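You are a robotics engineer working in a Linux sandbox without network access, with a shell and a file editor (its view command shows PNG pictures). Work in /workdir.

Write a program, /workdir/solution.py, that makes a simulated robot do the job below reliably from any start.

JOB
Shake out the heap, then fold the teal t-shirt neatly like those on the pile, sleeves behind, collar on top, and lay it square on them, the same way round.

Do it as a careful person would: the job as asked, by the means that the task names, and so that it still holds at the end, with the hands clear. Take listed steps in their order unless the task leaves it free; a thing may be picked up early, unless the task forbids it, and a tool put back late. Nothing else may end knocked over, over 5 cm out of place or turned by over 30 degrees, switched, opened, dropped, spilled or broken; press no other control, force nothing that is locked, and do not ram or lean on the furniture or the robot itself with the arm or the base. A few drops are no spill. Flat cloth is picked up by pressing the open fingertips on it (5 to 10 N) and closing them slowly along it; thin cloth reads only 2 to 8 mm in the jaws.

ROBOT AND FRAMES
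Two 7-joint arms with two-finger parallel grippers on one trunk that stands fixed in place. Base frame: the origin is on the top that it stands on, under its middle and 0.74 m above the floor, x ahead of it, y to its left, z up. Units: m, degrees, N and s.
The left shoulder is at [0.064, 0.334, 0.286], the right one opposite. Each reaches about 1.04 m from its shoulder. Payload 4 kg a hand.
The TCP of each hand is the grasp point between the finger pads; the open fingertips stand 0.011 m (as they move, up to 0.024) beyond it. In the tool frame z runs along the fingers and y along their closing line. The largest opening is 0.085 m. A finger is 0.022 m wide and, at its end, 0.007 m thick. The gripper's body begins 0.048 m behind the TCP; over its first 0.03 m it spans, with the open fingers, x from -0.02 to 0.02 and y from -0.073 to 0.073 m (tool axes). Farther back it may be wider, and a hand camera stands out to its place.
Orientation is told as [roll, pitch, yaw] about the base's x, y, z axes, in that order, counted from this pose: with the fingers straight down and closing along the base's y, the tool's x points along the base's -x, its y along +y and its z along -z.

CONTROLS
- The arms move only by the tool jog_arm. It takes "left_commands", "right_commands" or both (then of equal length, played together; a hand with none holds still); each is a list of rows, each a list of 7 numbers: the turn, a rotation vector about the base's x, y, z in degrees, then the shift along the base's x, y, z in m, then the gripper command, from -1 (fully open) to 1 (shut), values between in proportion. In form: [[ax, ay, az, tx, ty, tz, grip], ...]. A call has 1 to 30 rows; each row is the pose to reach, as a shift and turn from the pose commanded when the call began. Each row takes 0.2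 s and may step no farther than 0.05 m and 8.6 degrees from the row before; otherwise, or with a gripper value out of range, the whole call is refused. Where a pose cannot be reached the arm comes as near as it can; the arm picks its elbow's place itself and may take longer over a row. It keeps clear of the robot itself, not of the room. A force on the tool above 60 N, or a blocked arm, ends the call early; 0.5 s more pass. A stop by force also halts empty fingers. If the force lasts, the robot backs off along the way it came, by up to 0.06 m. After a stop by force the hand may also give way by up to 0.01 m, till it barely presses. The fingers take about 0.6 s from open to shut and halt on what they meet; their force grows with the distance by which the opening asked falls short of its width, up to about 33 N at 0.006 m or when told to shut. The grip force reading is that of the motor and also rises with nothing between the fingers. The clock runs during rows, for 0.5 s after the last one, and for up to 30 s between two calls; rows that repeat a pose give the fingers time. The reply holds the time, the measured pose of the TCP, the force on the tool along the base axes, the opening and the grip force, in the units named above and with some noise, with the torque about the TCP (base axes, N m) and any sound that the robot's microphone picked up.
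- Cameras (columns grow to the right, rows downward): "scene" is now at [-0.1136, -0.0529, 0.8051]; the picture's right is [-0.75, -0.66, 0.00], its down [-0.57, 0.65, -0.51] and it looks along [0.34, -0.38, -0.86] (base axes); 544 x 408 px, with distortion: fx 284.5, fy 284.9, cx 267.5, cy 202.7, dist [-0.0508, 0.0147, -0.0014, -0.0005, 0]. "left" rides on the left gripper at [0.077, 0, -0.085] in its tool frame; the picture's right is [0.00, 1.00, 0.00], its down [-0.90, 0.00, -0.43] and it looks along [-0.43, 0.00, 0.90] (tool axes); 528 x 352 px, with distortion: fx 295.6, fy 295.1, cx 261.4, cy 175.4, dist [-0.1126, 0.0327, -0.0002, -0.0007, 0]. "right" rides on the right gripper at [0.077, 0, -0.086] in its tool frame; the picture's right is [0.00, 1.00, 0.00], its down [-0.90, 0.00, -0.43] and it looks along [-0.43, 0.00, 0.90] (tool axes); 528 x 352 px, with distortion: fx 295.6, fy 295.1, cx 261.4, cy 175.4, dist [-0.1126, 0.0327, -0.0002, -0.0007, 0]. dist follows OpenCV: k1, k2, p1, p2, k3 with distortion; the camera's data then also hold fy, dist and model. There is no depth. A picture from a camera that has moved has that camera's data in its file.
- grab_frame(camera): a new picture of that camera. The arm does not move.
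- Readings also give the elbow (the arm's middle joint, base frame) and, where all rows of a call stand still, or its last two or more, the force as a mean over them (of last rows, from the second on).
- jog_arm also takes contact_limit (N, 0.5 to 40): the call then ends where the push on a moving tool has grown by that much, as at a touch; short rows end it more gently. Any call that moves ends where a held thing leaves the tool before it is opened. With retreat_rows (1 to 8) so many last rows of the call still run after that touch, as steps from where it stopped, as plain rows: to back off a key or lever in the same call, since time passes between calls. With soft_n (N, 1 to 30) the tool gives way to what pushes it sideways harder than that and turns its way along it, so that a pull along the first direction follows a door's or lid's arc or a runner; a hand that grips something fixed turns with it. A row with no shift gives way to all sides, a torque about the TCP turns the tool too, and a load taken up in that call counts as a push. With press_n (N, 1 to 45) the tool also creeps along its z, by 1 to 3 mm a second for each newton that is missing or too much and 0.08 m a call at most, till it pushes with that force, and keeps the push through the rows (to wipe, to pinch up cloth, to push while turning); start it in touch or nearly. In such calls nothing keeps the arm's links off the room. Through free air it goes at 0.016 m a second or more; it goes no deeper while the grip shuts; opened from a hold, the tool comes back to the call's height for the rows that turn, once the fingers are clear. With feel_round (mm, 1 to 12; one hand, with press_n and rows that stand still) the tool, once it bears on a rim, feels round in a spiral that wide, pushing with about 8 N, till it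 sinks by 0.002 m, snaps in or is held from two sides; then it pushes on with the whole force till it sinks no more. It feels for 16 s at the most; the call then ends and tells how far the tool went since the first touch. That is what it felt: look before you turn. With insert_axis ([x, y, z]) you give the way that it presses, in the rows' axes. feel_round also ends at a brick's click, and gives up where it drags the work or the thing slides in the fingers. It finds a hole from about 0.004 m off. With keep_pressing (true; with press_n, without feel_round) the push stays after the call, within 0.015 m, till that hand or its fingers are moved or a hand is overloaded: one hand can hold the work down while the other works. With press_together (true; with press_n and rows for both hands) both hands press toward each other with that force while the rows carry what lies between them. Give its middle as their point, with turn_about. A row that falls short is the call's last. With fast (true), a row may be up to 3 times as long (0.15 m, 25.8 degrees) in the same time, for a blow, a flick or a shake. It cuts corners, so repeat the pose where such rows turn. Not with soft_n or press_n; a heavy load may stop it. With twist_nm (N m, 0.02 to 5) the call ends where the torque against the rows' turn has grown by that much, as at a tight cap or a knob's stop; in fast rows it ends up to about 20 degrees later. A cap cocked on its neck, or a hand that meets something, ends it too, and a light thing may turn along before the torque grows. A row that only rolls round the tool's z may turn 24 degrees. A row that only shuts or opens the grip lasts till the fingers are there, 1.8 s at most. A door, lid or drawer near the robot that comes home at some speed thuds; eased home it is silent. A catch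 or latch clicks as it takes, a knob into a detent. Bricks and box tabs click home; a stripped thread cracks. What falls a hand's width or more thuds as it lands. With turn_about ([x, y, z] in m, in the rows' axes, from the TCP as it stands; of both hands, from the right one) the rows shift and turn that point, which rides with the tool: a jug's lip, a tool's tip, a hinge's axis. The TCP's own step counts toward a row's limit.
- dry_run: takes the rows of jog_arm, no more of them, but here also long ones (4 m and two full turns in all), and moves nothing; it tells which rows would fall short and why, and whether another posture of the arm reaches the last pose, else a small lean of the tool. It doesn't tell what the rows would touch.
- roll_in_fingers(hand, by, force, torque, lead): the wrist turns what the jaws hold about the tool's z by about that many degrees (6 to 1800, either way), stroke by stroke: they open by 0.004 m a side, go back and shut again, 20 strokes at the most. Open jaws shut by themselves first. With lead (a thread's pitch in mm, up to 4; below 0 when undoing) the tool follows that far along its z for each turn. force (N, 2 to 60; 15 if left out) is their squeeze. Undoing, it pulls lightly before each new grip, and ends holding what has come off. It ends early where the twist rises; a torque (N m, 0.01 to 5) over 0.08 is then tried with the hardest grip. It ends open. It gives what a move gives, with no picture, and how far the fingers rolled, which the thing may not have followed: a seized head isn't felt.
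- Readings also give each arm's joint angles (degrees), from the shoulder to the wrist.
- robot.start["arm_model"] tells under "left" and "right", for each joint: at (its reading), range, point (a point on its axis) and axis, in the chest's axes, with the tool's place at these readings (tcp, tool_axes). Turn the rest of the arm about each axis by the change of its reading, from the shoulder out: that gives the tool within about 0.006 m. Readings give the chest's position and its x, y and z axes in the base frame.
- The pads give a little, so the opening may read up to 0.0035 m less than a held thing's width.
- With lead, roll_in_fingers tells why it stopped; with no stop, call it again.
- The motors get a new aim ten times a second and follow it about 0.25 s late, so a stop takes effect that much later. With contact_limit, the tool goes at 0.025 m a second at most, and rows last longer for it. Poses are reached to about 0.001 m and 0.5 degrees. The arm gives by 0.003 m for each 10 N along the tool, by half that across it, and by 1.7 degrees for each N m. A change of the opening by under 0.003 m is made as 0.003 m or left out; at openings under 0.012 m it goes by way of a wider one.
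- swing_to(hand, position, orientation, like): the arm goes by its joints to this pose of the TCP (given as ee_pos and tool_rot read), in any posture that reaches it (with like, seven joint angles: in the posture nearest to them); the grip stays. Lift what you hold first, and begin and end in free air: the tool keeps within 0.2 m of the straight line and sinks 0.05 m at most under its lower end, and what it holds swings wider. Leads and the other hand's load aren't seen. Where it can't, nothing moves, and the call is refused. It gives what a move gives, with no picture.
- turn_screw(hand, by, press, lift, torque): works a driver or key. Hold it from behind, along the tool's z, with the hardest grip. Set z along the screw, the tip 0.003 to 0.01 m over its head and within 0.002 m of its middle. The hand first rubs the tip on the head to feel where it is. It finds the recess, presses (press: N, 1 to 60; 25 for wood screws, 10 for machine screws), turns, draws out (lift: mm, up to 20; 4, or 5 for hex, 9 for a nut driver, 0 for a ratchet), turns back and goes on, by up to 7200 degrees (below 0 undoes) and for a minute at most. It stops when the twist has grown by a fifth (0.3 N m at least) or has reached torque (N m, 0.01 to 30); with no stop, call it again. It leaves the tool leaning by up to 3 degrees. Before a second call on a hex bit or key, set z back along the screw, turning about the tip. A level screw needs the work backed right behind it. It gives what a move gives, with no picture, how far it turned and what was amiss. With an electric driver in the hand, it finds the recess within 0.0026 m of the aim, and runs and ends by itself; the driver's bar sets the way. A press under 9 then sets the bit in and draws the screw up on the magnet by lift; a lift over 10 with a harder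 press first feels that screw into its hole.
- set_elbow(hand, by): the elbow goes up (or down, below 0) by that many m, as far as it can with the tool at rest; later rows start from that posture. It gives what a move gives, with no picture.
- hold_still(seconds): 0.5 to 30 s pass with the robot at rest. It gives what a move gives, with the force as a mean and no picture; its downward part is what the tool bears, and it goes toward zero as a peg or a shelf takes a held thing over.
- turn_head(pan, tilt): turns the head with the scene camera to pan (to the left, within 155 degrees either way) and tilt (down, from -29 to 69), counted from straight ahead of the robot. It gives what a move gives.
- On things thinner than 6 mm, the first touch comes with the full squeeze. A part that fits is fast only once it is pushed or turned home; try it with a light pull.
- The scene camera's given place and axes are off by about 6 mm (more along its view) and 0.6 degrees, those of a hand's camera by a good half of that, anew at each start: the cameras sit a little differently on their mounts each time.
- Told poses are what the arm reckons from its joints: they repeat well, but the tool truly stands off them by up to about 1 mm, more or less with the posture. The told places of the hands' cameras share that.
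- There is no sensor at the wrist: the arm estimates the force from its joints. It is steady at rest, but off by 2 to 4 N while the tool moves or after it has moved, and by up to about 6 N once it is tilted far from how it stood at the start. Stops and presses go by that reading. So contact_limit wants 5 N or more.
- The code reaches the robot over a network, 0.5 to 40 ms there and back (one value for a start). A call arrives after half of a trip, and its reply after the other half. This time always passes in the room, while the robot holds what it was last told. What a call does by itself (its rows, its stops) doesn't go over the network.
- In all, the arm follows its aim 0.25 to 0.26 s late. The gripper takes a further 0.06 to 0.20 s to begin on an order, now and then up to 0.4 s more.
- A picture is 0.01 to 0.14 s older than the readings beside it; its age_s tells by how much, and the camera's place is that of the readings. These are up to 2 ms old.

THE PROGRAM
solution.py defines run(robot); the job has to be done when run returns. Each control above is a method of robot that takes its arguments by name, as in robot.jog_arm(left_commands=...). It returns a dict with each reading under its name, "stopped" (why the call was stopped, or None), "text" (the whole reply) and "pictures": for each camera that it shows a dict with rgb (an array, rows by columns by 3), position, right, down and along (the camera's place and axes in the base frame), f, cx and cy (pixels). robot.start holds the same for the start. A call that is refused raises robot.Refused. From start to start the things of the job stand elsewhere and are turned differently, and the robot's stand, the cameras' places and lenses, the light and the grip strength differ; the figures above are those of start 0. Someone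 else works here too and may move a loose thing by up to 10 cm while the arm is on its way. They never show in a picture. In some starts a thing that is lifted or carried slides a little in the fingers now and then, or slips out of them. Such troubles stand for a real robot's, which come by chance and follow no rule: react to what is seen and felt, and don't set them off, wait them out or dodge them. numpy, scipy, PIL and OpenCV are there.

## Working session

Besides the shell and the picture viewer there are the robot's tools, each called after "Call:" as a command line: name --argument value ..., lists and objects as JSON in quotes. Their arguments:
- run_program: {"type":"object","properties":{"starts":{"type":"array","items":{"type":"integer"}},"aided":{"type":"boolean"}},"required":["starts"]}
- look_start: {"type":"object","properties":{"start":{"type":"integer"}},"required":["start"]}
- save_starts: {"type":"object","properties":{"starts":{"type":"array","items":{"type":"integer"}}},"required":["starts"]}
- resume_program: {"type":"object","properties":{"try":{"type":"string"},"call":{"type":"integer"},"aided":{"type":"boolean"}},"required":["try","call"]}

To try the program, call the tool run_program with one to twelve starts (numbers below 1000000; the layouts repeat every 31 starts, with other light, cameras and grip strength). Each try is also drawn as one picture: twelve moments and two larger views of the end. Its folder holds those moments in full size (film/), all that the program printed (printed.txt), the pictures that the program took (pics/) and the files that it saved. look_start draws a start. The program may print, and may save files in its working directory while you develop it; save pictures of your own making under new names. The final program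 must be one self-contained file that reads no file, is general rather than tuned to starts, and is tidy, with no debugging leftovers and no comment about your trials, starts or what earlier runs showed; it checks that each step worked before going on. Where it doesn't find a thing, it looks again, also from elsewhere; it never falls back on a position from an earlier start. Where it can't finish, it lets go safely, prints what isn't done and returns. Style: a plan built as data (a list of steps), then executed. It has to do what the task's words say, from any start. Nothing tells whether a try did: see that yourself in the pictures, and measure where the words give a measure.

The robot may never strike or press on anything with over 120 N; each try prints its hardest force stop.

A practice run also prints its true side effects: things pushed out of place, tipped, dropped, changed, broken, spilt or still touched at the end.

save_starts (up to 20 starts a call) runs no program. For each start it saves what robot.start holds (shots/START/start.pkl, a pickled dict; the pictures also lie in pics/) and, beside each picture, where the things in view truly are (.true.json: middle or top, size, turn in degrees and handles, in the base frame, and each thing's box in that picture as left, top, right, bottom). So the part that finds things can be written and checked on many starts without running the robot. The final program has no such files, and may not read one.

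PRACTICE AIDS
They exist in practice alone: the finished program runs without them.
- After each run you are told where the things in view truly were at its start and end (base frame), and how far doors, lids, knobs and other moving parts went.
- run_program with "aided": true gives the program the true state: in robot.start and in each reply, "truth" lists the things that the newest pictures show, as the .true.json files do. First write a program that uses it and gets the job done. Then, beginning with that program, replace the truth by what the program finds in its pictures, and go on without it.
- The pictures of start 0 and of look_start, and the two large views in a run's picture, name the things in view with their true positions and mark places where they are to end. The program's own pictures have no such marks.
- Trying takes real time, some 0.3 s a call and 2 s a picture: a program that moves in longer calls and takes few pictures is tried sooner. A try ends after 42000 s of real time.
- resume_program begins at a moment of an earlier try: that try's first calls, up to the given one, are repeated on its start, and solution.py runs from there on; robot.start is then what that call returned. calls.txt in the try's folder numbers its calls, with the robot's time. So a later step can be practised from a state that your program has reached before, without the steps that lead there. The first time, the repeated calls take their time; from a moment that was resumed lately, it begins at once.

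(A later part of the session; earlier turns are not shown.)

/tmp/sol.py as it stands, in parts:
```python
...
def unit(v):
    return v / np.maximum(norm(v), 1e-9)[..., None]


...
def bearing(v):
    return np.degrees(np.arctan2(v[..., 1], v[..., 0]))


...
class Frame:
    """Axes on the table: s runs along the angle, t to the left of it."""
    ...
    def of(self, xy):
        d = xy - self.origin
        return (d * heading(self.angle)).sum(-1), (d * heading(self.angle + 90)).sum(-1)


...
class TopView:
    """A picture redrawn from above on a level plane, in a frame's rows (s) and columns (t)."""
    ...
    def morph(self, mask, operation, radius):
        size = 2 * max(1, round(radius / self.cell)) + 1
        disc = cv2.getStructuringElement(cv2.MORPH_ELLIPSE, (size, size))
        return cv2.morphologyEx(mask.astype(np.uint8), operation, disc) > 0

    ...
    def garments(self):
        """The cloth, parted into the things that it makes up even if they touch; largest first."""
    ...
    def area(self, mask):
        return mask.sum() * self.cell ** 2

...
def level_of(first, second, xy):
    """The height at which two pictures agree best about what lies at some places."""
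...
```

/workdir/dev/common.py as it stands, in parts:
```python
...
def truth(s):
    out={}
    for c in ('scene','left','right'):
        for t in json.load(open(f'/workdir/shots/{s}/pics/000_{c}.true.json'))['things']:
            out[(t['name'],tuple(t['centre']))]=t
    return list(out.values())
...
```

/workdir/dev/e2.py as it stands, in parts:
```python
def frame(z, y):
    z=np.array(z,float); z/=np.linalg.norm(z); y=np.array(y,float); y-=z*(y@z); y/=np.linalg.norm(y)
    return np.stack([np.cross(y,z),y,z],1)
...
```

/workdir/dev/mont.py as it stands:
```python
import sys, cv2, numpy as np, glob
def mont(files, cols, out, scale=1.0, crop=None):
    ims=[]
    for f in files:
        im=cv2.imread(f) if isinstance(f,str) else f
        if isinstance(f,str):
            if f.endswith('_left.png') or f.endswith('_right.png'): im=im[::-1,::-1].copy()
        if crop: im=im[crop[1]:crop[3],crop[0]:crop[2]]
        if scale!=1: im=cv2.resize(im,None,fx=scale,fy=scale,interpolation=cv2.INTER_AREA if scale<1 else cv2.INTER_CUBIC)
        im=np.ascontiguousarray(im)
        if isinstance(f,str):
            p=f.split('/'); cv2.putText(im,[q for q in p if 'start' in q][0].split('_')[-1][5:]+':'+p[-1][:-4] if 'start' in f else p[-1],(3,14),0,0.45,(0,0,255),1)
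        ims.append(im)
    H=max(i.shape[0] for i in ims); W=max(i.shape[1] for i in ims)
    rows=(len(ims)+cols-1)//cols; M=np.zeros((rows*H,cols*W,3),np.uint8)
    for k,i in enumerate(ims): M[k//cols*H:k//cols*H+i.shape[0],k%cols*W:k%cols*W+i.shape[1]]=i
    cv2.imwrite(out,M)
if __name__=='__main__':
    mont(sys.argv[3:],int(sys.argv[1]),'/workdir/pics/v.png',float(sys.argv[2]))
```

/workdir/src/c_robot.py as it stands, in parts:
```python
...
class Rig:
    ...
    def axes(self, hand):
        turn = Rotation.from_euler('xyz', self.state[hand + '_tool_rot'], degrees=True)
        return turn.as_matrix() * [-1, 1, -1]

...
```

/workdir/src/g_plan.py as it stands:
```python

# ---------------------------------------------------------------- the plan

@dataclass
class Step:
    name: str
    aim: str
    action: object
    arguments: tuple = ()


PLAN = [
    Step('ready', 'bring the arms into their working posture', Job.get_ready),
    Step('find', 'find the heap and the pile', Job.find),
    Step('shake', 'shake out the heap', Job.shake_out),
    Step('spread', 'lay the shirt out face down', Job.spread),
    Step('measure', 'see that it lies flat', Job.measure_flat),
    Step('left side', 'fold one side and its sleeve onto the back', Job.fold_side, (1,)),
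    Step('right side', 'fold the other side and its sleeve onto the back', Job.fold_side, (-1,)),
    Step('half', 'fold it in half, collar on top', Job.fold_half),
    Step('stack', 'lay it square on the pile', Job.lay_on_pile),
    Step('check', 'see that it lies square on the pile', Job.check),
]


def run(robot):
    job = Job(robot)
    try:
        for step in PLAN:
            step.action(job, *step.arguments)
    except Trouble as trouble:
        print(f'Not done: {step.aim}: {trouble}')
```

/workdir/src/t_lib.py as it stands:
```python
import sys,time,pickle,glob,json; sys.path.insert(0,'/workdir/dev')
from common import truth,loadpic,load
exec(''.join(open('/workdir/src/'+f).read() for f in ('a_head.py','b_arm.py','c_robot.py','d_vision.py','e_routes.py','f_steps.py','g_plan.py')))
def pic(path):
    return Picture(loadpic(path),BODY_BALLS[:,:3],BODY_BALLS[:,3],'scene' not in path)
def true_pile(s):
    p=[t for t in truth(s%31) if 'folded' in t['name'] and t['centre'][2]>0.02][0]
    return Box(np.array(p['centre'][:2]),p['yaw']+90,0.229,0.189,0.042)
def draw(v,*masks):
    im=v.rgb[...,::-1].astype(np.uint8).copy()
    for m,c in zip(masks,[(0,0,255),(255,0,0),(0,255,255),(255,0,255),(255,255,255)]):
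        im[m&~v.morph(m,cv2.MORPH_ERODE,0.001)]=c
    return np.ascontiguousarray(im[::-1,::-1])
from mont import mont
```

Call:
run_program --starts '[0,1,2,3,5,7,9,21,14,15,22,24]' --aided true

```text
start 0: the program ran to its end; ended at 29 s after 14 calls; force stops 0; side effects: none; picture: runs/013_start0/film.png
truly, at the start (base frame, m): teal t-shirt middle [0.439, -0.367, 0.031], its own corners (two of the hem, then the upper outer ends) [[0.467, -0.294, 0.001], [0.444, -0.363, 0.002], [0.326, -0.368, 0.001], [0.531, -0.352, 0.001]], the middle of its top edge [0.38, -0.432, 0.005], 21% lying open; folded teal t-shirt middle [0.241, -0.564, 0.031], turned 128.0 degrees; folded teal t-shirt middle [0.233, -0.552, 0.01], turned 125.0 degrees
truly, at the end (base frame, m): teal t-shirt middle [0.439, -0.367, 0.031], its own corners (two of the hem, then the upper outer ends) [[0.467, -0.294, 0.001], [0.444, -0.363, 0.002], [0.326, -0.368, 0.001], [0.531, -0.352, 0.001]], the middle of its top edge [0.38, -0.432, 0.005], 21% lying open; folded teal t-shirt middle [0.241, -0.564, 0.031], turned 128.0 degrees; folded teal t-shirt middle [0.233, -0.552, 0.01], turned 125.0 degrees

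start 1: the program ran to its end; ended at 29 s after 14 calls; force stops 0; side effects: none; picture: runs/013_start1/film.png
truly, at the start (base frame, m): teal t-shirt middle [0.184, 0.133, 0.031], its own corners (two of the hem, then the upper outer ends) [[0.118, 0.176, 0.001], [0.181, 0.139, 0.002], [0.162, 0.022, 0.001], [0.188, 0.226, 0.001]], the middle of its top edge [0.236, 0.062, 0.005], 20% lying open; folded teal t-shirt middle [0.359, -0.109, 0.031], turned -137.0 degrees; folded teal t-shirt middle [0.35, -0.116, 0.01], turned -140.0 degrees
truly, at the end (base frame, m): teal t-shirt middle [0.184, 0.133, 0.031], its own corners (two of the hem, then the upper outer ends) [[0.118, 0.176, 0.001], [0.181, 0.139, 0.002], [0.162, 0.022, 0.001], [0.188, 0.226, 0.001]], the middle of its top edge [0.236, 0.062, 0.005], 20% lying open; folded teal t-shirt middle [0.359, -0.109, 0.031], turned -137.0 degrees; folded teal t-shirt middle [0.35, -0.116, 0.01], turned -140.0 degrees

start 2: the program ran to its end; ended at 32 s after 14 calls; force stops 0; side effects: none; picture: runs/013_start2/film.png
truly, at the start (base frame, m): teal t-shirt middle [0.195, 0.06, 0.031], its own corners (two of the hem, then the upper outer ends) [[0.121, 0.085, 0.001], [0.191, 0.065, 0.002], [0.202, -0.053, 0.001], [0.176, 0.151, 0.001]], the middle of its top edge [0.263, 0.005, 0.005], 21% lying open; folded teal t-shirt middle [0.382, -0.15, 0.031], turned -138.0 degrees; folded teal t-shirt middle [0.372, -0.157, 0.01], turned -140.0 degrees
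truly, at the end (base frame, m): teal t-shirt middle [0.195, 0.06, 0.031], its own corners (two of the hem, then the upper outer ends) [[0.121, 0.085, 0.001], [0.191, 0.065, 0.002], [0.202, -0.053, 0.001], [0.176, 0.151, 0.001]], the middle of its top edge [0.263, 0.005, 0.005], 21% lying open; folded teal t-shirt middle [0.382, -0.15, 0.031], turned -138.0 degrees; folded teal t-shirt middle [0.372, -0.157, 0.01], turned -140.0 degrees

start 3: the program ran to its end; ended at 31 s after 15 calls; force stops 0; side effects: none; picture: runs/013_start3/film.png
truly, at the start (base frame, m): teal t-shirt middle [0.18, 0.149, 0.031], its own corners (two of the hem, then the upper outer ends) [[0.12, 0.198, 0.001], [0.178, 0.155, 0.002], [0.147, 0.041, 0.001], [0.194, 0.241, 0.001]], the middle of its top edge [0.225, 0.073, 0.005], 20% lying open; folded teal t-shirt middle [0.32, -0.06, 0.031], turned -126.0 degrees; folded teal t-shirt middle [0.32, -0.063, 0.01], turned -129.0 degrees
truly, at the end (base frame, m): teal t-shirt middle [0.18, 0.149, 0.031], its own corners (two of the hem, then the upper outer ends) [[0.12, 0.198, 0.001], [0.178, 0.155, 0.002], [0.147, 0.041, 0.001], [0.194, 0.241, 0.001]], the middle of its top edge [0.225, 0.073, 0.005], 20% lying open; folded teal t-shirt middle [0.32, -0.06, 0.031], turned -126.0 degrees; folded teal t-shirt middle [0.32, -0.063, 0.01], turned -129.0 degrees

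start 5: the program ran to its end; ended at 31 s after 14 calls; force stops 0; side effects: none; picture: runs/013_start5/film.png
truly, at the start (base frame, m): teal t-shirt middle [0.587, 0.054, 0.031], its own corners (two of the hem, then the upper outer ends) [[0.573, 0.13, 0.001], [0.589, 0.059, 0.002], [0.491, -0.006, 0.001], [0.657, 0.114, 0.001]], the middle of its top edge [0.571, -0.033, 0.005], 21% lying open; folded teal t-shirt middle [0.596, -0.239, 0.031], turned 180.0 degrees; folded teal t-shirt middle [0.586, -0.238, 0.01], turned 177.0 degrees
truly, at the end (base frame, m): teal t-shirt middle [0.587, 0.054, 0.031], its own corners (two of the hem, then the upper outer ends) [[0.573, 0.13, 0.001], [0.589, 0.059, 0.002], [0.491, -0.006, 0.001], [0.657, 0.114, 0.001]], the middle of its top edge [0.571, -0.033, 0.005], 21% lying open; folded teal t-shirt middle [0.596, -0.239, 0.031], turned 180.0 degrees; folded teal t-shirt middle [0.586, -0.238, 0.01], turned 177.0 degrees

start 7: the program ran to its end; ended at 31 s after 14 calls; force stops 0; side effects: none; picture: runs/013_start7/film.png
truly, at the start (base frame, m): teal t-shirt middle [0.506, 0.031, 0.031], its own corners (two of the hem, then the upper outer ends) [[0.491, 0.107, 0.001], [0.508, 0.037, 0.002], [0.411, -0.031, 0.001], [0.575, 0.093, 0.001]], the middle of its top edge [0.492, -0.056, 0.005], 20% lying open; folded teal t-shirt middle [0.476, -0.238, 0.031], turned -174.0 degrees; folded teal t-shirt middle [0.471, -0.24, 0.01], turned -177.0 degrees
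truly, at the end (base frame, m): teal t-shirt middle [0.506, 0.031, 0.031], its own corners (two of the hem, then the upper outer ends) [[0.491, 0.107, 0.001], [0.508, 0.037, 0.002], [0.411, -0.031, 0.001], [0.575, 0.093, 0.001]], the middle of its top edge [0.492, -0.056, 0.005], 20% lying open; folded teal t-shirt middle [0.476, -0.238, 0.031], turned -174.0 degrees; folded teal t-shirt middle [0.471, -0.24, 0.01], turned -177.0 degrees

start 9: the program ran to its end; ended at 31 s after 14 calls; force stops 0; side effects: none; picture: runs/013_start9/film.png
truly, at the start (base frame, m): teal t-shirt middle [0.508, 0.061, 0.031], its own corners (two of the hem, then the upper outer ends) [[0.5, 0.138, 0.001], [0.511, 0.066, 0.002], [0.407, 0.009, 0.001], [0.583, 0.115, 0.001]], the middle of its top edge [0.485, -0.024, 0.005], 21% lying open; folded teal t-shirt middle [0.451, -0.222, 0.031], turned -165.0 degrees; folded teal t-shirt middle [0.449, -0.224, 0.01], turned -168.0 degrees
truly, at the end (base frame, m): teal t-shirt middle [0.508, 0.061, 0.031], its own corners (two of the hem, then the upper outer ends) [[0.5, 0.138, 0.001], [0.511, 0.066, 0.002], [0.407, 0.009, 0.001], [0.583, 0.115, 0.001]], the middle of its top edge [0.485, -0.024, 0.005], 21% lying open; folded teal t-shirt middle [0.451, -0.222, 0.031], turned -165.0 degrees; folded teal t-shirt middle [0.449, -0.224, 0.01], turned -168.0 degrees

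start 21: the program ran to its end; ended at 32 s after 15 calls; force stops 0; side effects: none; picture: runs/013_start21/film.png
truly, at the start (base frame, m): teal t-shirt middle [0.167, 0.1, 0.031], its own corners (two of the hem, then the upper outer ends) [[0.094, 0.129, 0.001], [0.163, 0.105, 0.002], [0.168, -0.013, 0.001], [0.152, 0.192, 0.001]], the middle of its top edge [0.232, 0.041, 0.005], 21% lying open; folded teal t-shirt middle [0.397, -0.119, 0.031], turned -124.0 degrees; folded teal t-shirt middle [0.397, -0.122, 0.01], turned -127.0 degrees
truly, at the end (base frame, m): teal t-shirt middle [0.167, 0.1, 0.031], its own corners (two of the hem, then the upper outer ends) [[0.094, 0.129, 0.001], [0.163, 0.105, 0.002], [0.168, -0.013, 0.001], [0.152, 0.192, 0.001]], the middle of its top edge [0.232, 0.041, 0.005], 21% lying open; folded teal t-shirt middle [0.397, -0.119, 0.031], turned -124.0 degrees; folded teal t-shirt middle [0.397, -0.122, 0.01], turned -127.0 degrees

start 14: the program ran to its end; ended at 31 s after 14 calls; force stops 0; side effects: none; picture: runs/013_start14/film.png
truly, at the start (base frame, m): teal t-shirt middle [0.206, 0.43, 0.031], its own corners (two of the hem, then the upper outer ends) [[0.128, 0.426, 0.001], [0.2, 0.433, 0.002], [0.253, 0.327, 0.001], [0.154, 0.507, 0.001]], the middle of its top edge [0.29, 0.403, 0.005], 20% lying open; folded teal t-shirt middle [0.476, 0.387, 0.031], turned -91.0 degrees; folded teal t-shirt middle [0.474, 0.377, 0.01], turned -93.0 degrees; green rinsing cup middle [0.45, -0.285, 0.03], turned -90.0 degrees; red class paint pot middle [0.38, -0.292, 0.022], turned -90.0 degrees
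truly, at the end (base frame, m): teal t-shirt middle [0.206, 0.43, 0.031], its own corners (two of the hem, then the upper outer ends) [[0.128, 0.426, 0.001], [0.2, 0.433, 0.002], [0.253, 0.327, 0.001], [0.154, 0.507, 0.001]], the middle of its top edge [0.29, 0.403, 0.005], 20% lying open; folded teal t-shirt middle [0.476, 0.387, 0.031], turned -91.0 degrees; folded teal t-shirt middle [0.474, 0.377, 0.01], turned -93.0 degrees

start 15: the program ran to its end; ended at 34 s after 15 calls; force stops 0; side effects: none; picture: runs/013_start15/film.png
truly, at the start (base frame, m): teal t-shirt middle [0.524, -0.39, 0.031], its own corners (two of the hem, then the upper outer ends) [[0.562, -0.321, 0.001], [0.529, -0.387, 0.002], [0.412, -0.375, 0.001], [0.617, -0.388, 0.001]], the middle of its top edge [0.457, -0.446, 0.005], 20% lying open; folded teal t-shirt middle [0.26, -0.516, 0.031], turned 147.0 degrees; folded teal t-shirt middle [0.257, -0.516, 0.01], turned 144.0 degrees
truly, at the end (base frame, m): teal t-shirt middle [0.524, -0.39, 0.031], its own corners (two of the hem, then the upper outer ends) [[0.562, -0.321, 0.001], [0.529, -0.387, 0.002], [0.412, -0.375, 0.001], [0.617, -0.388, 0.001]], the middle of its top edge [0.457, -0.446, 0.005], 20% lying open; folded teal t-shirt middle [0.26, -0.516, 0.031], turned 147.0 degrees; folded teal t-shirt middle [0.257, -0.516, 0.01], turned 144.0 degrees

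start 22: the program ran to its end; ended at 31 s after 14 calls; force stops 0; side effects: none; picture: runs/013_start22/film.png
truly, at the start (base frame, m): teal t-shirt middle [0.607, 0.056, 0.031], its own corners (two of the hem, then the upper outer ends) [[0.61, 0.134, 0.001], [0.61, 0.061, 0.002], [0.5, 0.018, 0.001], [0.688, 0.1, 0.001]], the middle of its top edge [0.572, -0.025, 0.005], 20% lying open; folded teal t-shirt middle [0.459, -0.221, 0.031], turned -172.0 degrees; folded teal t-shirt middle [0.456, -0.223, 0.01], turned -175.0 degrees
truly, at the end (base frame, m): teal t-shirt middle [0.607, 0.056, 0.031], its own corners (two of the hem, then the upper outer ends) [[0.61, 0.134, 0.001], [0.61, 0.061, 0.002], [0.5, 0.018, 0.001], [0.688, 0.1, 0.001]], the middle of its top edge [0.572, -0.025, 0.005], 20% lying open; folded teal t-shirt middle [0.459, -0.221, 0.031], turned -172.0 degrees; folded teal t-shirt middle [0.456, -0.223, 0.01], turned -175.0 degrees

start 24: the program ran to its end; ended at 31 s after 14 calls; force stops 0; side effects: none; picture: runs/013_start24/film.png
truly, at the start (base frame, m): teal t-shirt middle [0.56, 0.091, 0.031], its own corners (two of the hem, then the upper outer ends) [[0.58, 0.167, 0.001], [0.565, 0.096, 0.002], [0.448, 0.077, 0.001], [0.65, 0.117, 0.001]], the middle of its top edge [0.51, 0.019, 0.005], 20% lying open; folded teal t-shirt middle [0.483, -0.236, 0.031], turned -174.0 degrees; folded teal t-shirt middle [0.478, -0.238, 0.01], turned -176.0 degrees
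truly, at the end (base frame, m): teal t-shirt middle [0.56, 0.091, 0.031], its own corners (two of the hem, then the upper outer ends) [[0.58, 0.167, 0.001], [0.565, 0.096, 0.002], [0.448, 0.077, 0.001], [0.65, 0.117, 0.001]], the middle of its top edge [0.51, 0.019, 0.005], 20% lying open; folded teal t-shirt middle [0.483, -0.236, 0.031], turned -174.0 degrees; folded teal t-shirt middle [0.478, -0.238, 0.01], turned -176.0 degrees
```

```bash
cd /workdir; for s in 0 2 14; do echo == $s; grep -v "truth own" runs/013_start$s/log.txt | cut -c1-230; done; grep -h "pile \[\|route\|lays\|elbow\|NOTE\|STOP" runs/013_start{1,3,5,7,9,15,21,22,24}/log.txt | cut -c1-200; python3 dev/mont.py 4 0.8 runs/013_start*/v03_shake.png
```

```text
== 0
   0.0     0 STEP ready
   7.6     7    swing_to left [-29.0, 9.6, 1.7, 103.1, -0.5, 67.4, 0.9]
  15.2    15    swing_to right [-31.9, 9.6, -1.8, 103.1, 0.2, 67.4, 0.2]
  15.2    15 STEP find
  17.8    22    look v01_find.png right eye [0.365, -0.441, 0.441]
  19.2    24    look v02_find.png right eye [0.249, -0.566, 0.501]
  21.2    30    pile [0.241, -0.57] -141.872 0.223 0.188 0.029
  21.2    31 STEP shake
  24.2    36    look v03_shake.png right eye [0.43, -0.373, 0.38]
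  24.2    36    route 11.1 l at [0.326, -0.373] yaw 65 lean 18/24 r at [0.541, -0.354] yaw 5 lean 0/35
  29.3    44 lays {'shaken': ([0.177, -0.036], -31.872, True, 3.221), 'forward': ([0.187, 0.049], -41.872, True, 7.983)}
  29.3    44 END
== 2
   0.0     0 STEP ready
   7.4     8    swing_to left [-27.7, 9.5, 3.0, 103.3, -0.4, 67.2, 0.7]
  15.1    18    swing_to right [-29.3, 9.6, 0.9, 102.9, 0.0, 67.5, 0.4]
  15.1    18 STEP find
  20.1    28    look v01_find.png left eye [0.272, -0.005, 0.562]
  22.6    33    look v02_find.png left eye [0.371, -0.154, 0.502]
  23.9    36    pile [0.378, -0.155] -48.395 0.222 0.189 0.037
  23.9    37 STEP shake
  26.4    41    look v03_shake.png left eye [0.189, 0.048, 0.382]
  26.4    42    route 6.7 l at [0.169, 0.158] yaw 68 lean 18/18 r at [0.199, -0.061] yaw 98 lean 0/22
  31.8    50 lays {'shaken': ([0.104, 0.003], -28.395, True, 5.134), 'forward': ([0.166, 0.084], -48.395, True, 15.234)}
  31.8    50 END
== 14
   0.0     0 STEP ready
   7.4     7    swing_to left [-32.6, 9.8, -2.7, 102.8, 0.3, 67.6, -0.2]
  14.6    15    swing_to right [-28.7, 9.5, 2.0, 103.2, -0.6, 67.4, 1.0]
  14.6    15 STEP find
  18.4    23    look v01_find.png left eye [0.37, 0.402, 0.563]
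  19.5    26    look v02_find.png left eye [0.47, 0.381, 0.502]
  21.5    30    pile [0.473, 0.384] -0.966 0.22 0.188 0.039
  21.5    31 STEP shake
  25.8    37    look v03_shake.png left eye [0.206, 0.415, 0.382]
  25.8    38    route 2.5 l at [0.145, 0.512] yaw 120 lean 18/18 r at [0.255, 0.323] yaw 120 lean 6/11
  31.2    48 lays {'shaken': ([0.227, 0.048], -10.966, True, 0.1), 'forward': ([0.147, 0.009], -0.966, True, 13.175)}
  31.2    48 END
  22.5    25    pile [0.354, -0.109] -47.689 0.227 0.19 0.02
  25.2    30    route 9.0 l at [0.183, 0.239] yaw 294 lean 24/35 r at [0.159, 0.024] yaw 114 lean 6/22
  29.2    35 lays {'shaken': ([0.09, 0.003], -17.689, True, 5.569), 'forward': ([0.152, 0.113], -47.689, True, 15.646)}
  23.2    27    pile [0.322, -0.058] -35.402 0.222 0.187 0.038
  25.5    31    route 10.6 l at [0.194, 0.254] yaw 18 lean 30/30 r at [0.149, 0.04] yaw 78 lean 0/22
  28.7    33    elbow off right 0.214 twist 2 [31.4, 41.4, -70.0, 110.4, 44.3, 61.5, -42.2]
  30.9    36    set_elbow right [57.2, 23.9, -25.0, 111.4, 12.7, 47.5, -10.8]
  30.9    37 lays {'shaken': ([0.424, -0.155], 144.598, False, 7.108), 'forward': ([0.161, 0.13], -45.402, True, 24.59)}
  23.5    33    pile [0.595, -0.24] -90.204 0.22 0.184 0.028
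  27.4    42    route 0.4 l at [0.661, 0.119] yaw 37 lean 0/0 r at [0.492, -0.009] yaw 37 lean 0/0
  31.0    49 lays {'shaken': ([0.196, 0.042], -10.204, True, 0.376), 'forward': ([0.175, -0.058], 29.796, True, 8.507)}
  24.1    27    pile [0.475, -0.237] -84.795 0.222 0.186 0.036
  27.8    33    route 3.1 l at [0.58, 0.101] yaw 38 lean 0/35 r at [0.41, -0.033] yaw 38 lean 0/0
  30.4    36 lays {'shaken': ([0.193, -0.002], 25.205, True, 1.053), 'forward': ([0.164, 0.096], 5.205, True, 15.475)}
  23.7    33    pile [0.452, -0.225] -75.428 0.22 0.185 0.039
  27.9    42    route 0.0 l at [0.593, 0.121] yaw 32 lean 0/0 r at [0.409, 0.004] yaw 32 lean 0/0
  31.4    48 lays {'shaken': ([0.26, 0.118], -5.428, True, 0.464), 'forward': ([0.164, 0.01], 34.572, True, 13.084)}
  23.1    26    pile [0.263, -0.512] -123.727 0.222 0.189 0.043
  26.9    31    elbow off right 0.141 twist -111 [-20.8, 37.3, -55.6, 78.9, 43.3, 92.5, -135.5]
  29.0    33    set_elbow right [0.7, 27.7, -14.4, 79.8, 23.4, 81.8, -119.1]
  29.0    34    route 11.0 l at [0.41, -0.371] yaw 297 lean 18/24 r at [0.63, -0.383] yaw 357 lean 0/35
  33.9    40 lays {'shaken': ([0.158, 0.015], -23.727, True, 1.135), 'forward': ([0.197, 0.11], -43.727, True, 6.748)}
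  23.4    34    pile [0.397, -0.115] -34.069 0.22 0.184 0.027
  26.4    41    route 9.2 l at [0.149, 0.201] yaw 305 lean 24/35 r at [0.168, -0.01] yaw 125 lean 6/22
  29.3    45    elbow off right 0.284 twist 54 [19.6, 48.6, -85.5, 118.0, 53.2, 68.8, -3.4]
  32.0    49    set_elbow right [48.1, 20.0, -28.9, 118.5, 13.2, 45.2, 40.7]
  32.0    51 lays {'shaken': ([0.104, -0.014], -24.069, True, 5.085), 'forward': ([0.166, 0.114], -44.069, True, 17.249)}
  24.7    27    pile [0.459, -0.223] -82.122 0.223 0.187 0.033
  28.0    32    route 0.8 l at [0.697, 0.104] yaw 24 lean 0/11 r at [0.501, 0.016] yaw 24 lean 0/6
  31.0    37 lays {'shaken': ([0.271, 0.115], -2.122, True, 0.412), 'forward': ([0.158, 0.059], 17.878, True, 13.738)}
  24.7    30    pile [0.48, -0.231] -84.452 0.222 0.187 0.03
  28.5    36    route 4.0 l at [0.661, 0.124] yaw 12 lean 6/35 r at [0.449, 0.078] yaw 12 lean 0/6
  31.4    40 lays {'shaken': ([0.196, 0.003], 25.548, True, 1.081), 'forward': ([0.168, 0.081], 15.548, True, 15.374)}
```

View /workdir/pics/v.png

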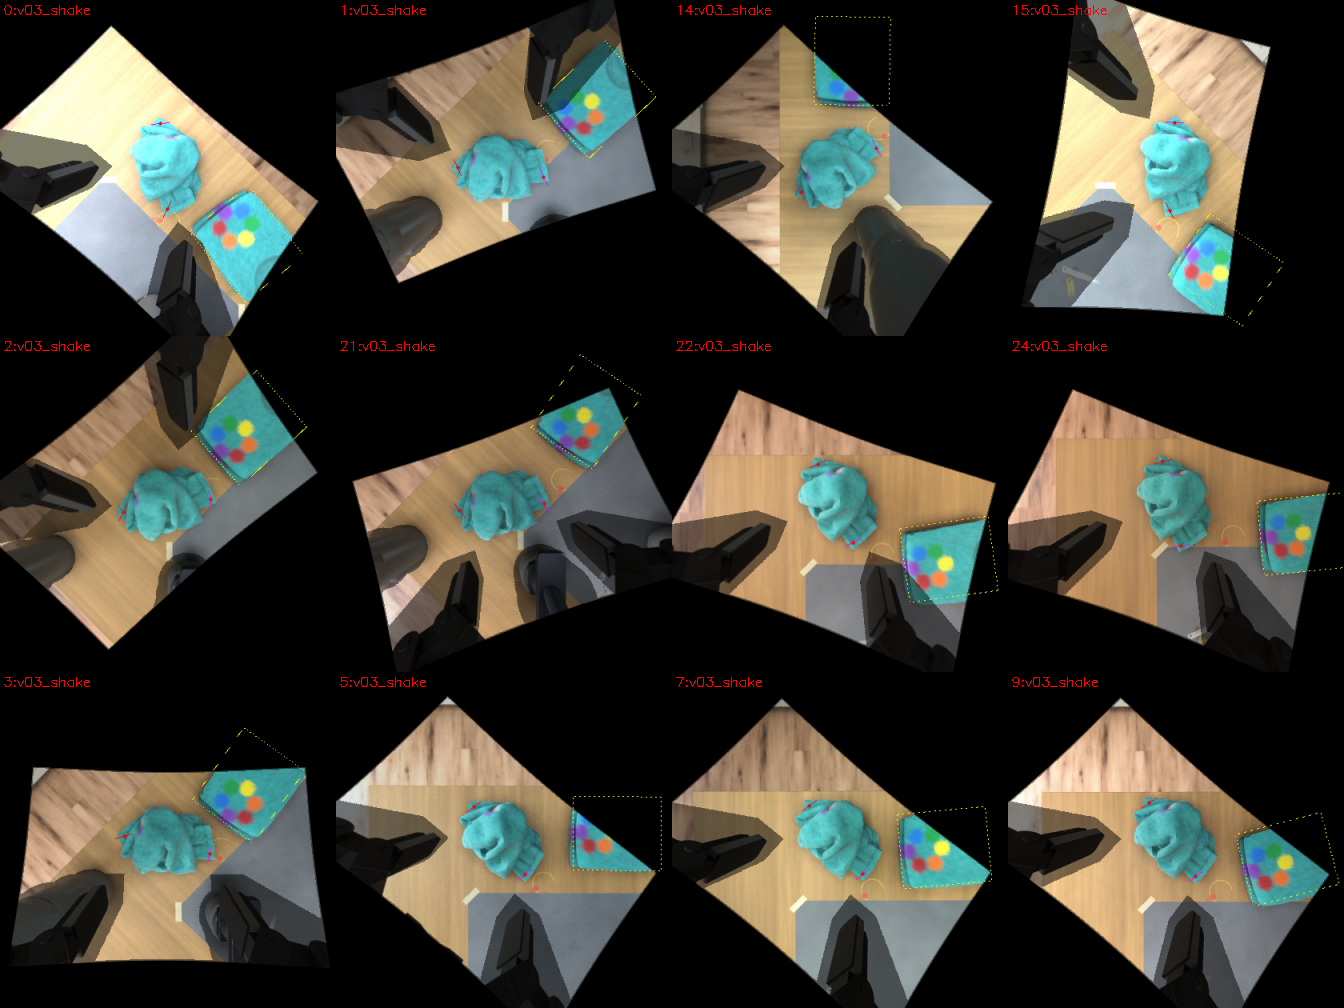

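```bash
cd /workdir/src; cat > /tmp/t2.py <<'E'
exec(open('/workdir/src/t_lib.py').read())
for s in (0,1,2,3,5,7,9,14,15,21,22,24):
    fs=sorted(f for f in glob.glob(f'/workdir/runs/013_start{s}/pics/*.png') if 'scene' not in f and '000_' not in f)
    a,b=pic(fs[1]),pic(fs[2]); tp=true_pile(s)
    v=TopView(a,Frame(tp.origin,tp.angle),0.04)
    w=[g for g in v.garments() if v.area(g&v.printed)>0.002][0]
    xy=v.xy[v.morph(w&v.printed,cv2.MORPH_DILATE,0.008)]
    # free 2d shift at z=0.04
    vb=TopView(b,Frame(tp.origin,tp.angle),0.04)
    pa=v.xy[w&v.printed].mean(0); wb=[g for g in vb.garments() if vb.area(g&vb.printed)>0.002][0]; pb=vb.xy[wb&vb.printed].mean(0)
    base=(b.position-a.position)[:2]
    print(s,round(level_of(a,b,xy),3),'age',a.data['age_s'],b.data['age_s'],'shift along',round((pb-pa)@unit(base)*1000,1),'across',round(np.cross(np.r_[unit(base),0],np.r_[pb-pa,0])[2]*1000,1),'daxes',np.round(np.degrees(Rotation.from_matrix(b.axes@a.axes.T).as_rotvec()),2))
ims=[]
for s in (22,5,1,0):
    fs=sorted(f for f in glob.glob(f'/workdir/runs/013_start{s}/pics/*.png') if 'scene' not in f and '000_' not in f)
    oc=np.array([t for t in truth(s) if t['name']=='teal t-shirt'][0]['own_corners'])
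    for f in fs[-3:]:
        v=TopView(pic(f),Frame(oc[2:,:2].mean(0),bearing(oc[3]-oc[2])),0.004,half=0.16,cell=0.001)
        im=draw(v)
        for p in oc:
            a,b=v.frame.of(p[:2]); cv2.circle(im,(int(159-b*1000),int(159-a*1000)),2,(0,0,255),-1)
        ims.append(im)
mont(ims,3,'/workdir/pics/v.png',1.0)
E
python3 /tmp/t2.py
```

```text
0 0.029 age 0.103 0.114 shift along 6.5 across -1.4 daxes [-0.11  0.2   0.05]
1 0.021 age 0.135 0.136 shift along 6.3 across -2.5 daxes [-0.31 -0.41  0.07]
2 0.037 age 0.077 0.081 shift along 2.3 across -0.2 daxes [-0.03 -0.09  0.06]
3 0.038 age 0.037 0.027 shift along 0.7 across 0.8 daxes [-0.1  -0.    0.13]
5 0.028 age 0.035 0.017 shift along 2.4 across 0.8 daxes [ 0.04 -0.03 -0.  ]
7 0.037 age 0.046 0.042 shift along 0.4 across 1.9 daxes [-0.01  0.04  0.  ]
9 0.039 age 0.037 0.048 shift along -0.5 across 0.4 daxes [-0.13 -0.03  0.14]
14 0.039 age 0.094 0.097 shift along 0.3 across -0.9 daxes [ 0.34 -0.38  0.44]
15 0.044 age 0.12 0.11 shift along -7.1 across -2.5 daxes [0.06 0.06 0.23]
21 0.027 age 0.042 0.025 shift along 3.3 across 1.6 daxes [-0.06  0.03 -0.55]
22 0.033 age 0.124 0.113 shift along 0.9 across 0.4 daxes [ 0.06 -0.11  0.02]
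24 0.03 age 0.024 0.045 shift along 4.0 across 1.1 daxes [ 0.02 -0.   -0.01]
```

View /workdir/pics/v.png

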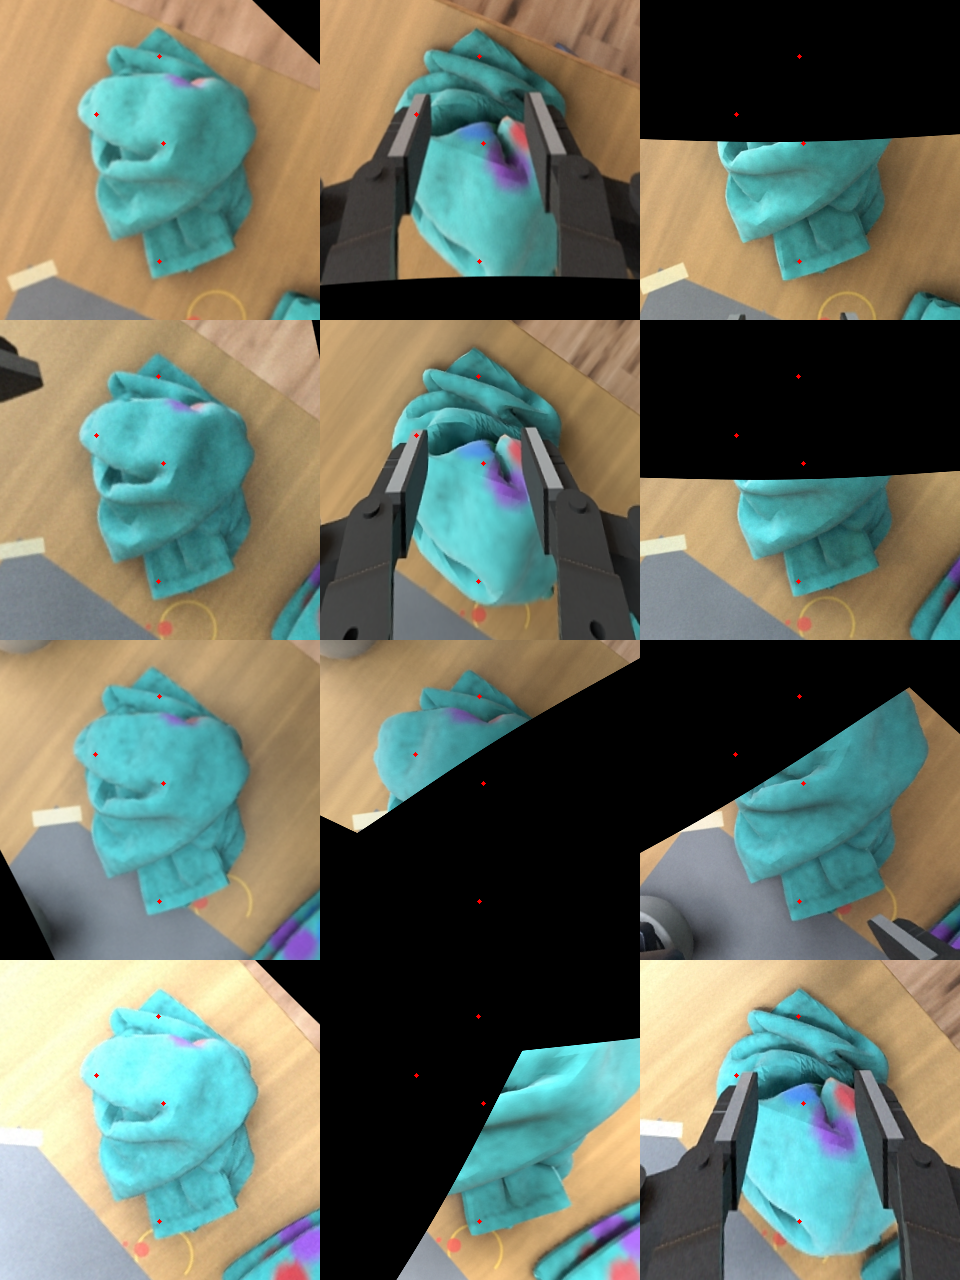

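```bash
cd /workdir; ls runs/009_start24 runs/009_start24/pics runs/010_start24/pics; cat runs/009_start24/log.txt 2>/dev/null| cut -c1-260 | tail -22; cat dev/e5.py | head -80
```

```text
runs/009_start24:
calls.txt
film
film.png
log.txt
pics
printed.txt
solution.py

runs/009_start24/pics:
000_left.json
000_left.png
000_right.json
000_right.png
000_scene.json
000_scene.png
010_scene.json
010_scene.png
014_scene.json
014_scene.png
020_scene.json
020_scene.png
024_scene.json
024_scene.png
026_left.json
026_left.png

runs/010_start24/pics:
028_left.json
028_left.png
040_left.json
040_left.png
043_scene.json
043_scene.png
050_scene.json
050_scene.png
052_scene.json
052_scene.png
054_left.json
054_left.png
start 24
pinched t 16.4 real 163 l: [0.644, 0.115, 0.028] F[0.3, 0.3, 6.9] w0.006 g27.5 r: [0.467, 0.078, 0.026] F[1.0, 0.4, 6.9] w0.0055 g5.4
   STOP jog_arm stopped in row 2 (left hand): the force on the tool changed by as much as was asked; the commanded pose now li
taut t 22.1 real 265 l: [0.449, 0.334, 0.378] F[-0.7, -3.3, 0.4] w0.0055 g26.2 r: [0.45, -0.074, 0.377] F[1.2, 2.9, -0.1] w0.0055 g4.8
hang t 22.1 real 266 l: [0.449, 0.334, 0.378] F[-0.7, -3.3, 0.4] w0.0055 g26.2 r: [0.45, -0.074, 0.377] F[1.2, 2.9, -0.1] w0.0055 g4.8
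      own [[0.438, 0.289, 0.094], [0.441, -0.002, 0.105], [0.448, -0.092, 0.359], [0.45, 0.34, 0.359]] neck [0.452, 0.144, 0.265] top 0.378 open 0.14
   NOTE left hand out of reach, approached as far as the arm can: row 16 (row 16: joint 4 at its end (1 is at the shoulder); short by 0.024 m and 0.0 degrees)
   short left 0.024
released t 29.3 real 355 l: [0.42, 0.45, 0.25] F[-0.1, -1.3, 0.5] w0.0347 g0.0 r: [0.42, -0.251, 0.25] F[0.0, 2.0, -0.5] w0.0357 g0.1
      own [[0.53, 0.3, 0.002], [0.507, -0.015, 0.006], [0.266, -0.067, 0.004], [0.28, 0.336, 0.026]] neck [0.364, 0.143, 0.006] top 0.039 open 0.63
pinched t 34.0 real 386 l: [0.511, 0.283, 0.026] F[-0.9, -0.9, 6.4] w0.0032 g36.0 r: [0.492, 0.005, 0.026] F[-1.1, -0.9, 7.3] w0.0032 g36.1
   STOP jog_arm stopped in row 2 (left hand): the force on the tool changed by as much as was asked; the commanded pose now li
taut t 39.5 real 445 l: [0.421, 0.252, 0.438] F[-0.7, -2.9, 1.2] w0.0032 g35.6 r: [0.419, -0.053, 0.439] F[1.8, 2.1, -1.2] w0.0032 g36.6
hang2 t 39.5 real 446 l: [0.421, 0.252, 0.438] F[-0.7, -2.9, 1.2] w0.0032 g35.6 r: [0.419, -0.053, 0.439] F[1.8, 2.1, -1.2] w0.0032 g36.6
      own [[0.426, 0.266, 0.414], [0.42, -0.066, 0.422], [0.45, -0.078, 0.087], [0.43, 0.262, 0.114]] neck [0.42, 0.108, 0.03] top 0.437 open 0.12
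released t 49.1 real 525 l: [0.42, 0.45, 0.251] F[0.7, -1.7, 0.3] w0.0352 g0.1 r: [0.422, -0.251, 0.25] F[-0.2, 1.4, -1.0] w0.0352 g0.1
      own [[0.626, 0.256, 0.005], [0.625, -0.063, 0.003], [0.334, -0.059, 0.001], [0.333, 0.262, 0.01]] neck [0.215, 0.107, 0.002] top 0.033 open 0.9
end t 52.2 real 527 l: [0.4, 0.08, 0.36] F[-0.7, -0.6, 1.5] w0.0851 g0.2 r: [0.399, -0.399, 0.25] F[1.8, -1.0, -1.1] w0.0352 g0.1
Y=np.array([0,1.0,0])
def pair(c,d,z,ax=Y): return dict(left=(v3(c,z)+ax*d/2,),right=(v3(c,z)-ax*d/2,))
def stretch(b,c,z,dmax):
    b.path([pair(c,dmax,z)],contact_limit=5); b.show('taut')
    return np.linalg.norm(b.pos('left')-b.pos('right'))
def grab_pair(b,ql,qr,cl,cr,D,above,z=0.41,C=(0.45,0.1)):
    w=pair(C,D,z); g={}
    for h,q,c,e in (('left',ql,cl,Y),('right',qr,cr,-Y)):
        F=side(h,[(v3(q,0.03),camdir(c)),(w[h][0],camdir(e)),(w[h][0]*[0.4,1,0.1],camdir(e))])
        g[h]=(q,camdir(c)@F); w[h]+=(camdir(e)@F,)
    pinch(b,g,above=above)
    b.path([dict(left=(v3(ql,0.13),),right=(v3(qr,0.13),)),w])
def release(b):
    b.path([dict(left=(None,None,gcmd(0.035)),right=(None,None,gcmd(0.035))),dict(left=(b.pos('left')+[0,0.0,0.1],),right=(b.pos('right')+[0,-0.0,0.1],)),dict(left=([0.42,0.45,0.25],),right=([0.42,-0.25,0.25],))])
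    return b.look('released')
def main(b):
    s=which(b.r); k=[5,12,22,27,24,17].index(s); log('start',s)
    sh=b.shirt(); oc=np.array(sh['own_corners']); c=np.array(sh['centre'])
    d=unit(v3(oc[3]-oc[2]))
    b.call('turn_head',pan=8,tilt=58)
    q2=oc[2]+0.018*unit(v3(c-oc[2])); q3=oc[3]+0.008*unit(v3(c-oc[3]))
    C=np.array([0.45,0.13])
    grab_pair(b,q3,q2,d,-d,0.34,0.16,z=0.38,C=C)
    D=stretch(b,C,0.38,0.5)-0.01; b.look('hang')
    if k%2:
        b.path([dict(pair(C+[x,0],D,z)) for x,z in ((0.05,0.40),(-0.06,0.34),(0.05,0.40),(-0.06,0.34),(0,0.37))],step=0.149,fast=True); b.look('shaken')
    x1=0.27
    b.path([pair([x1+0.33,0.13],D,0.30),pair([x1+0.12,0.13],D,0.12),pair([x1,0.13],D,0.04)],step=0.04)
    sh=release(b); oc=np.array(sh['own_corners'])
    hl,hr=(oc[0],oc[1]) if oc[0][1]>oc[1][1] else (oc[1],oc[0])
    ax=unit(v3(hl-hr)); n=np.array([-ax[1],ax[0],0]); n*=np.sign(n@(np.array(sh['centre'])-hl))
    ql=hl+0.018*unit(n-ax); qr=hr+0.018*unit(n+ax); C=np.array([0.42,0.1])
    if k in (0,1,2): grab_pair(b,ql,qr,ax-n,-ax-n,0.23,0.08,z=0.44,C=C)
    else: grab_pair(b,ql+0.005*(n-ax),qr+0.005*(n+ax),ax,-ax,0.22,0.08,z=0.44,C=C)
    D=stretch(b,C,0.44,0.4)-0.005; b.look('hang2')
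    if k%2:
        b.path([dict(pair(C+[x,0],D,z)) for x,z in ((0.04,0.44),(-0.07,0.42),(0.04,0.44),(-0.07,0.42),(0,0.44))],step=0.149,fast=True); b.look('shaken')
    if k%3==0:
        x1=0.17
        b.path([pair([x1+0.37,0.10],D,0.37),pair([x1+0.10,0.10],D,0.11),pair([x1,0.10],D,0.035)],step=0.04)
    else:
        x1=0.60
        b.path([pair([x1-0.42,0.10],D,0.44),dict(pair([x1-0.42,0.10],D,0.42),n=2),pair([x1-0.10,0.10],D,0.11),pair([x1,0.10],D,0.035)],step=0.04)
    release(b)
    b.move(right=([0.4,-0.4,0.25],),left=([0.40,0.08,0.36],about([1,0,0],20*np.sign(-b.rot('left')[1,0]*-1))@b.rot('left'),-1)); b.pic('left'); b.show('end')
```

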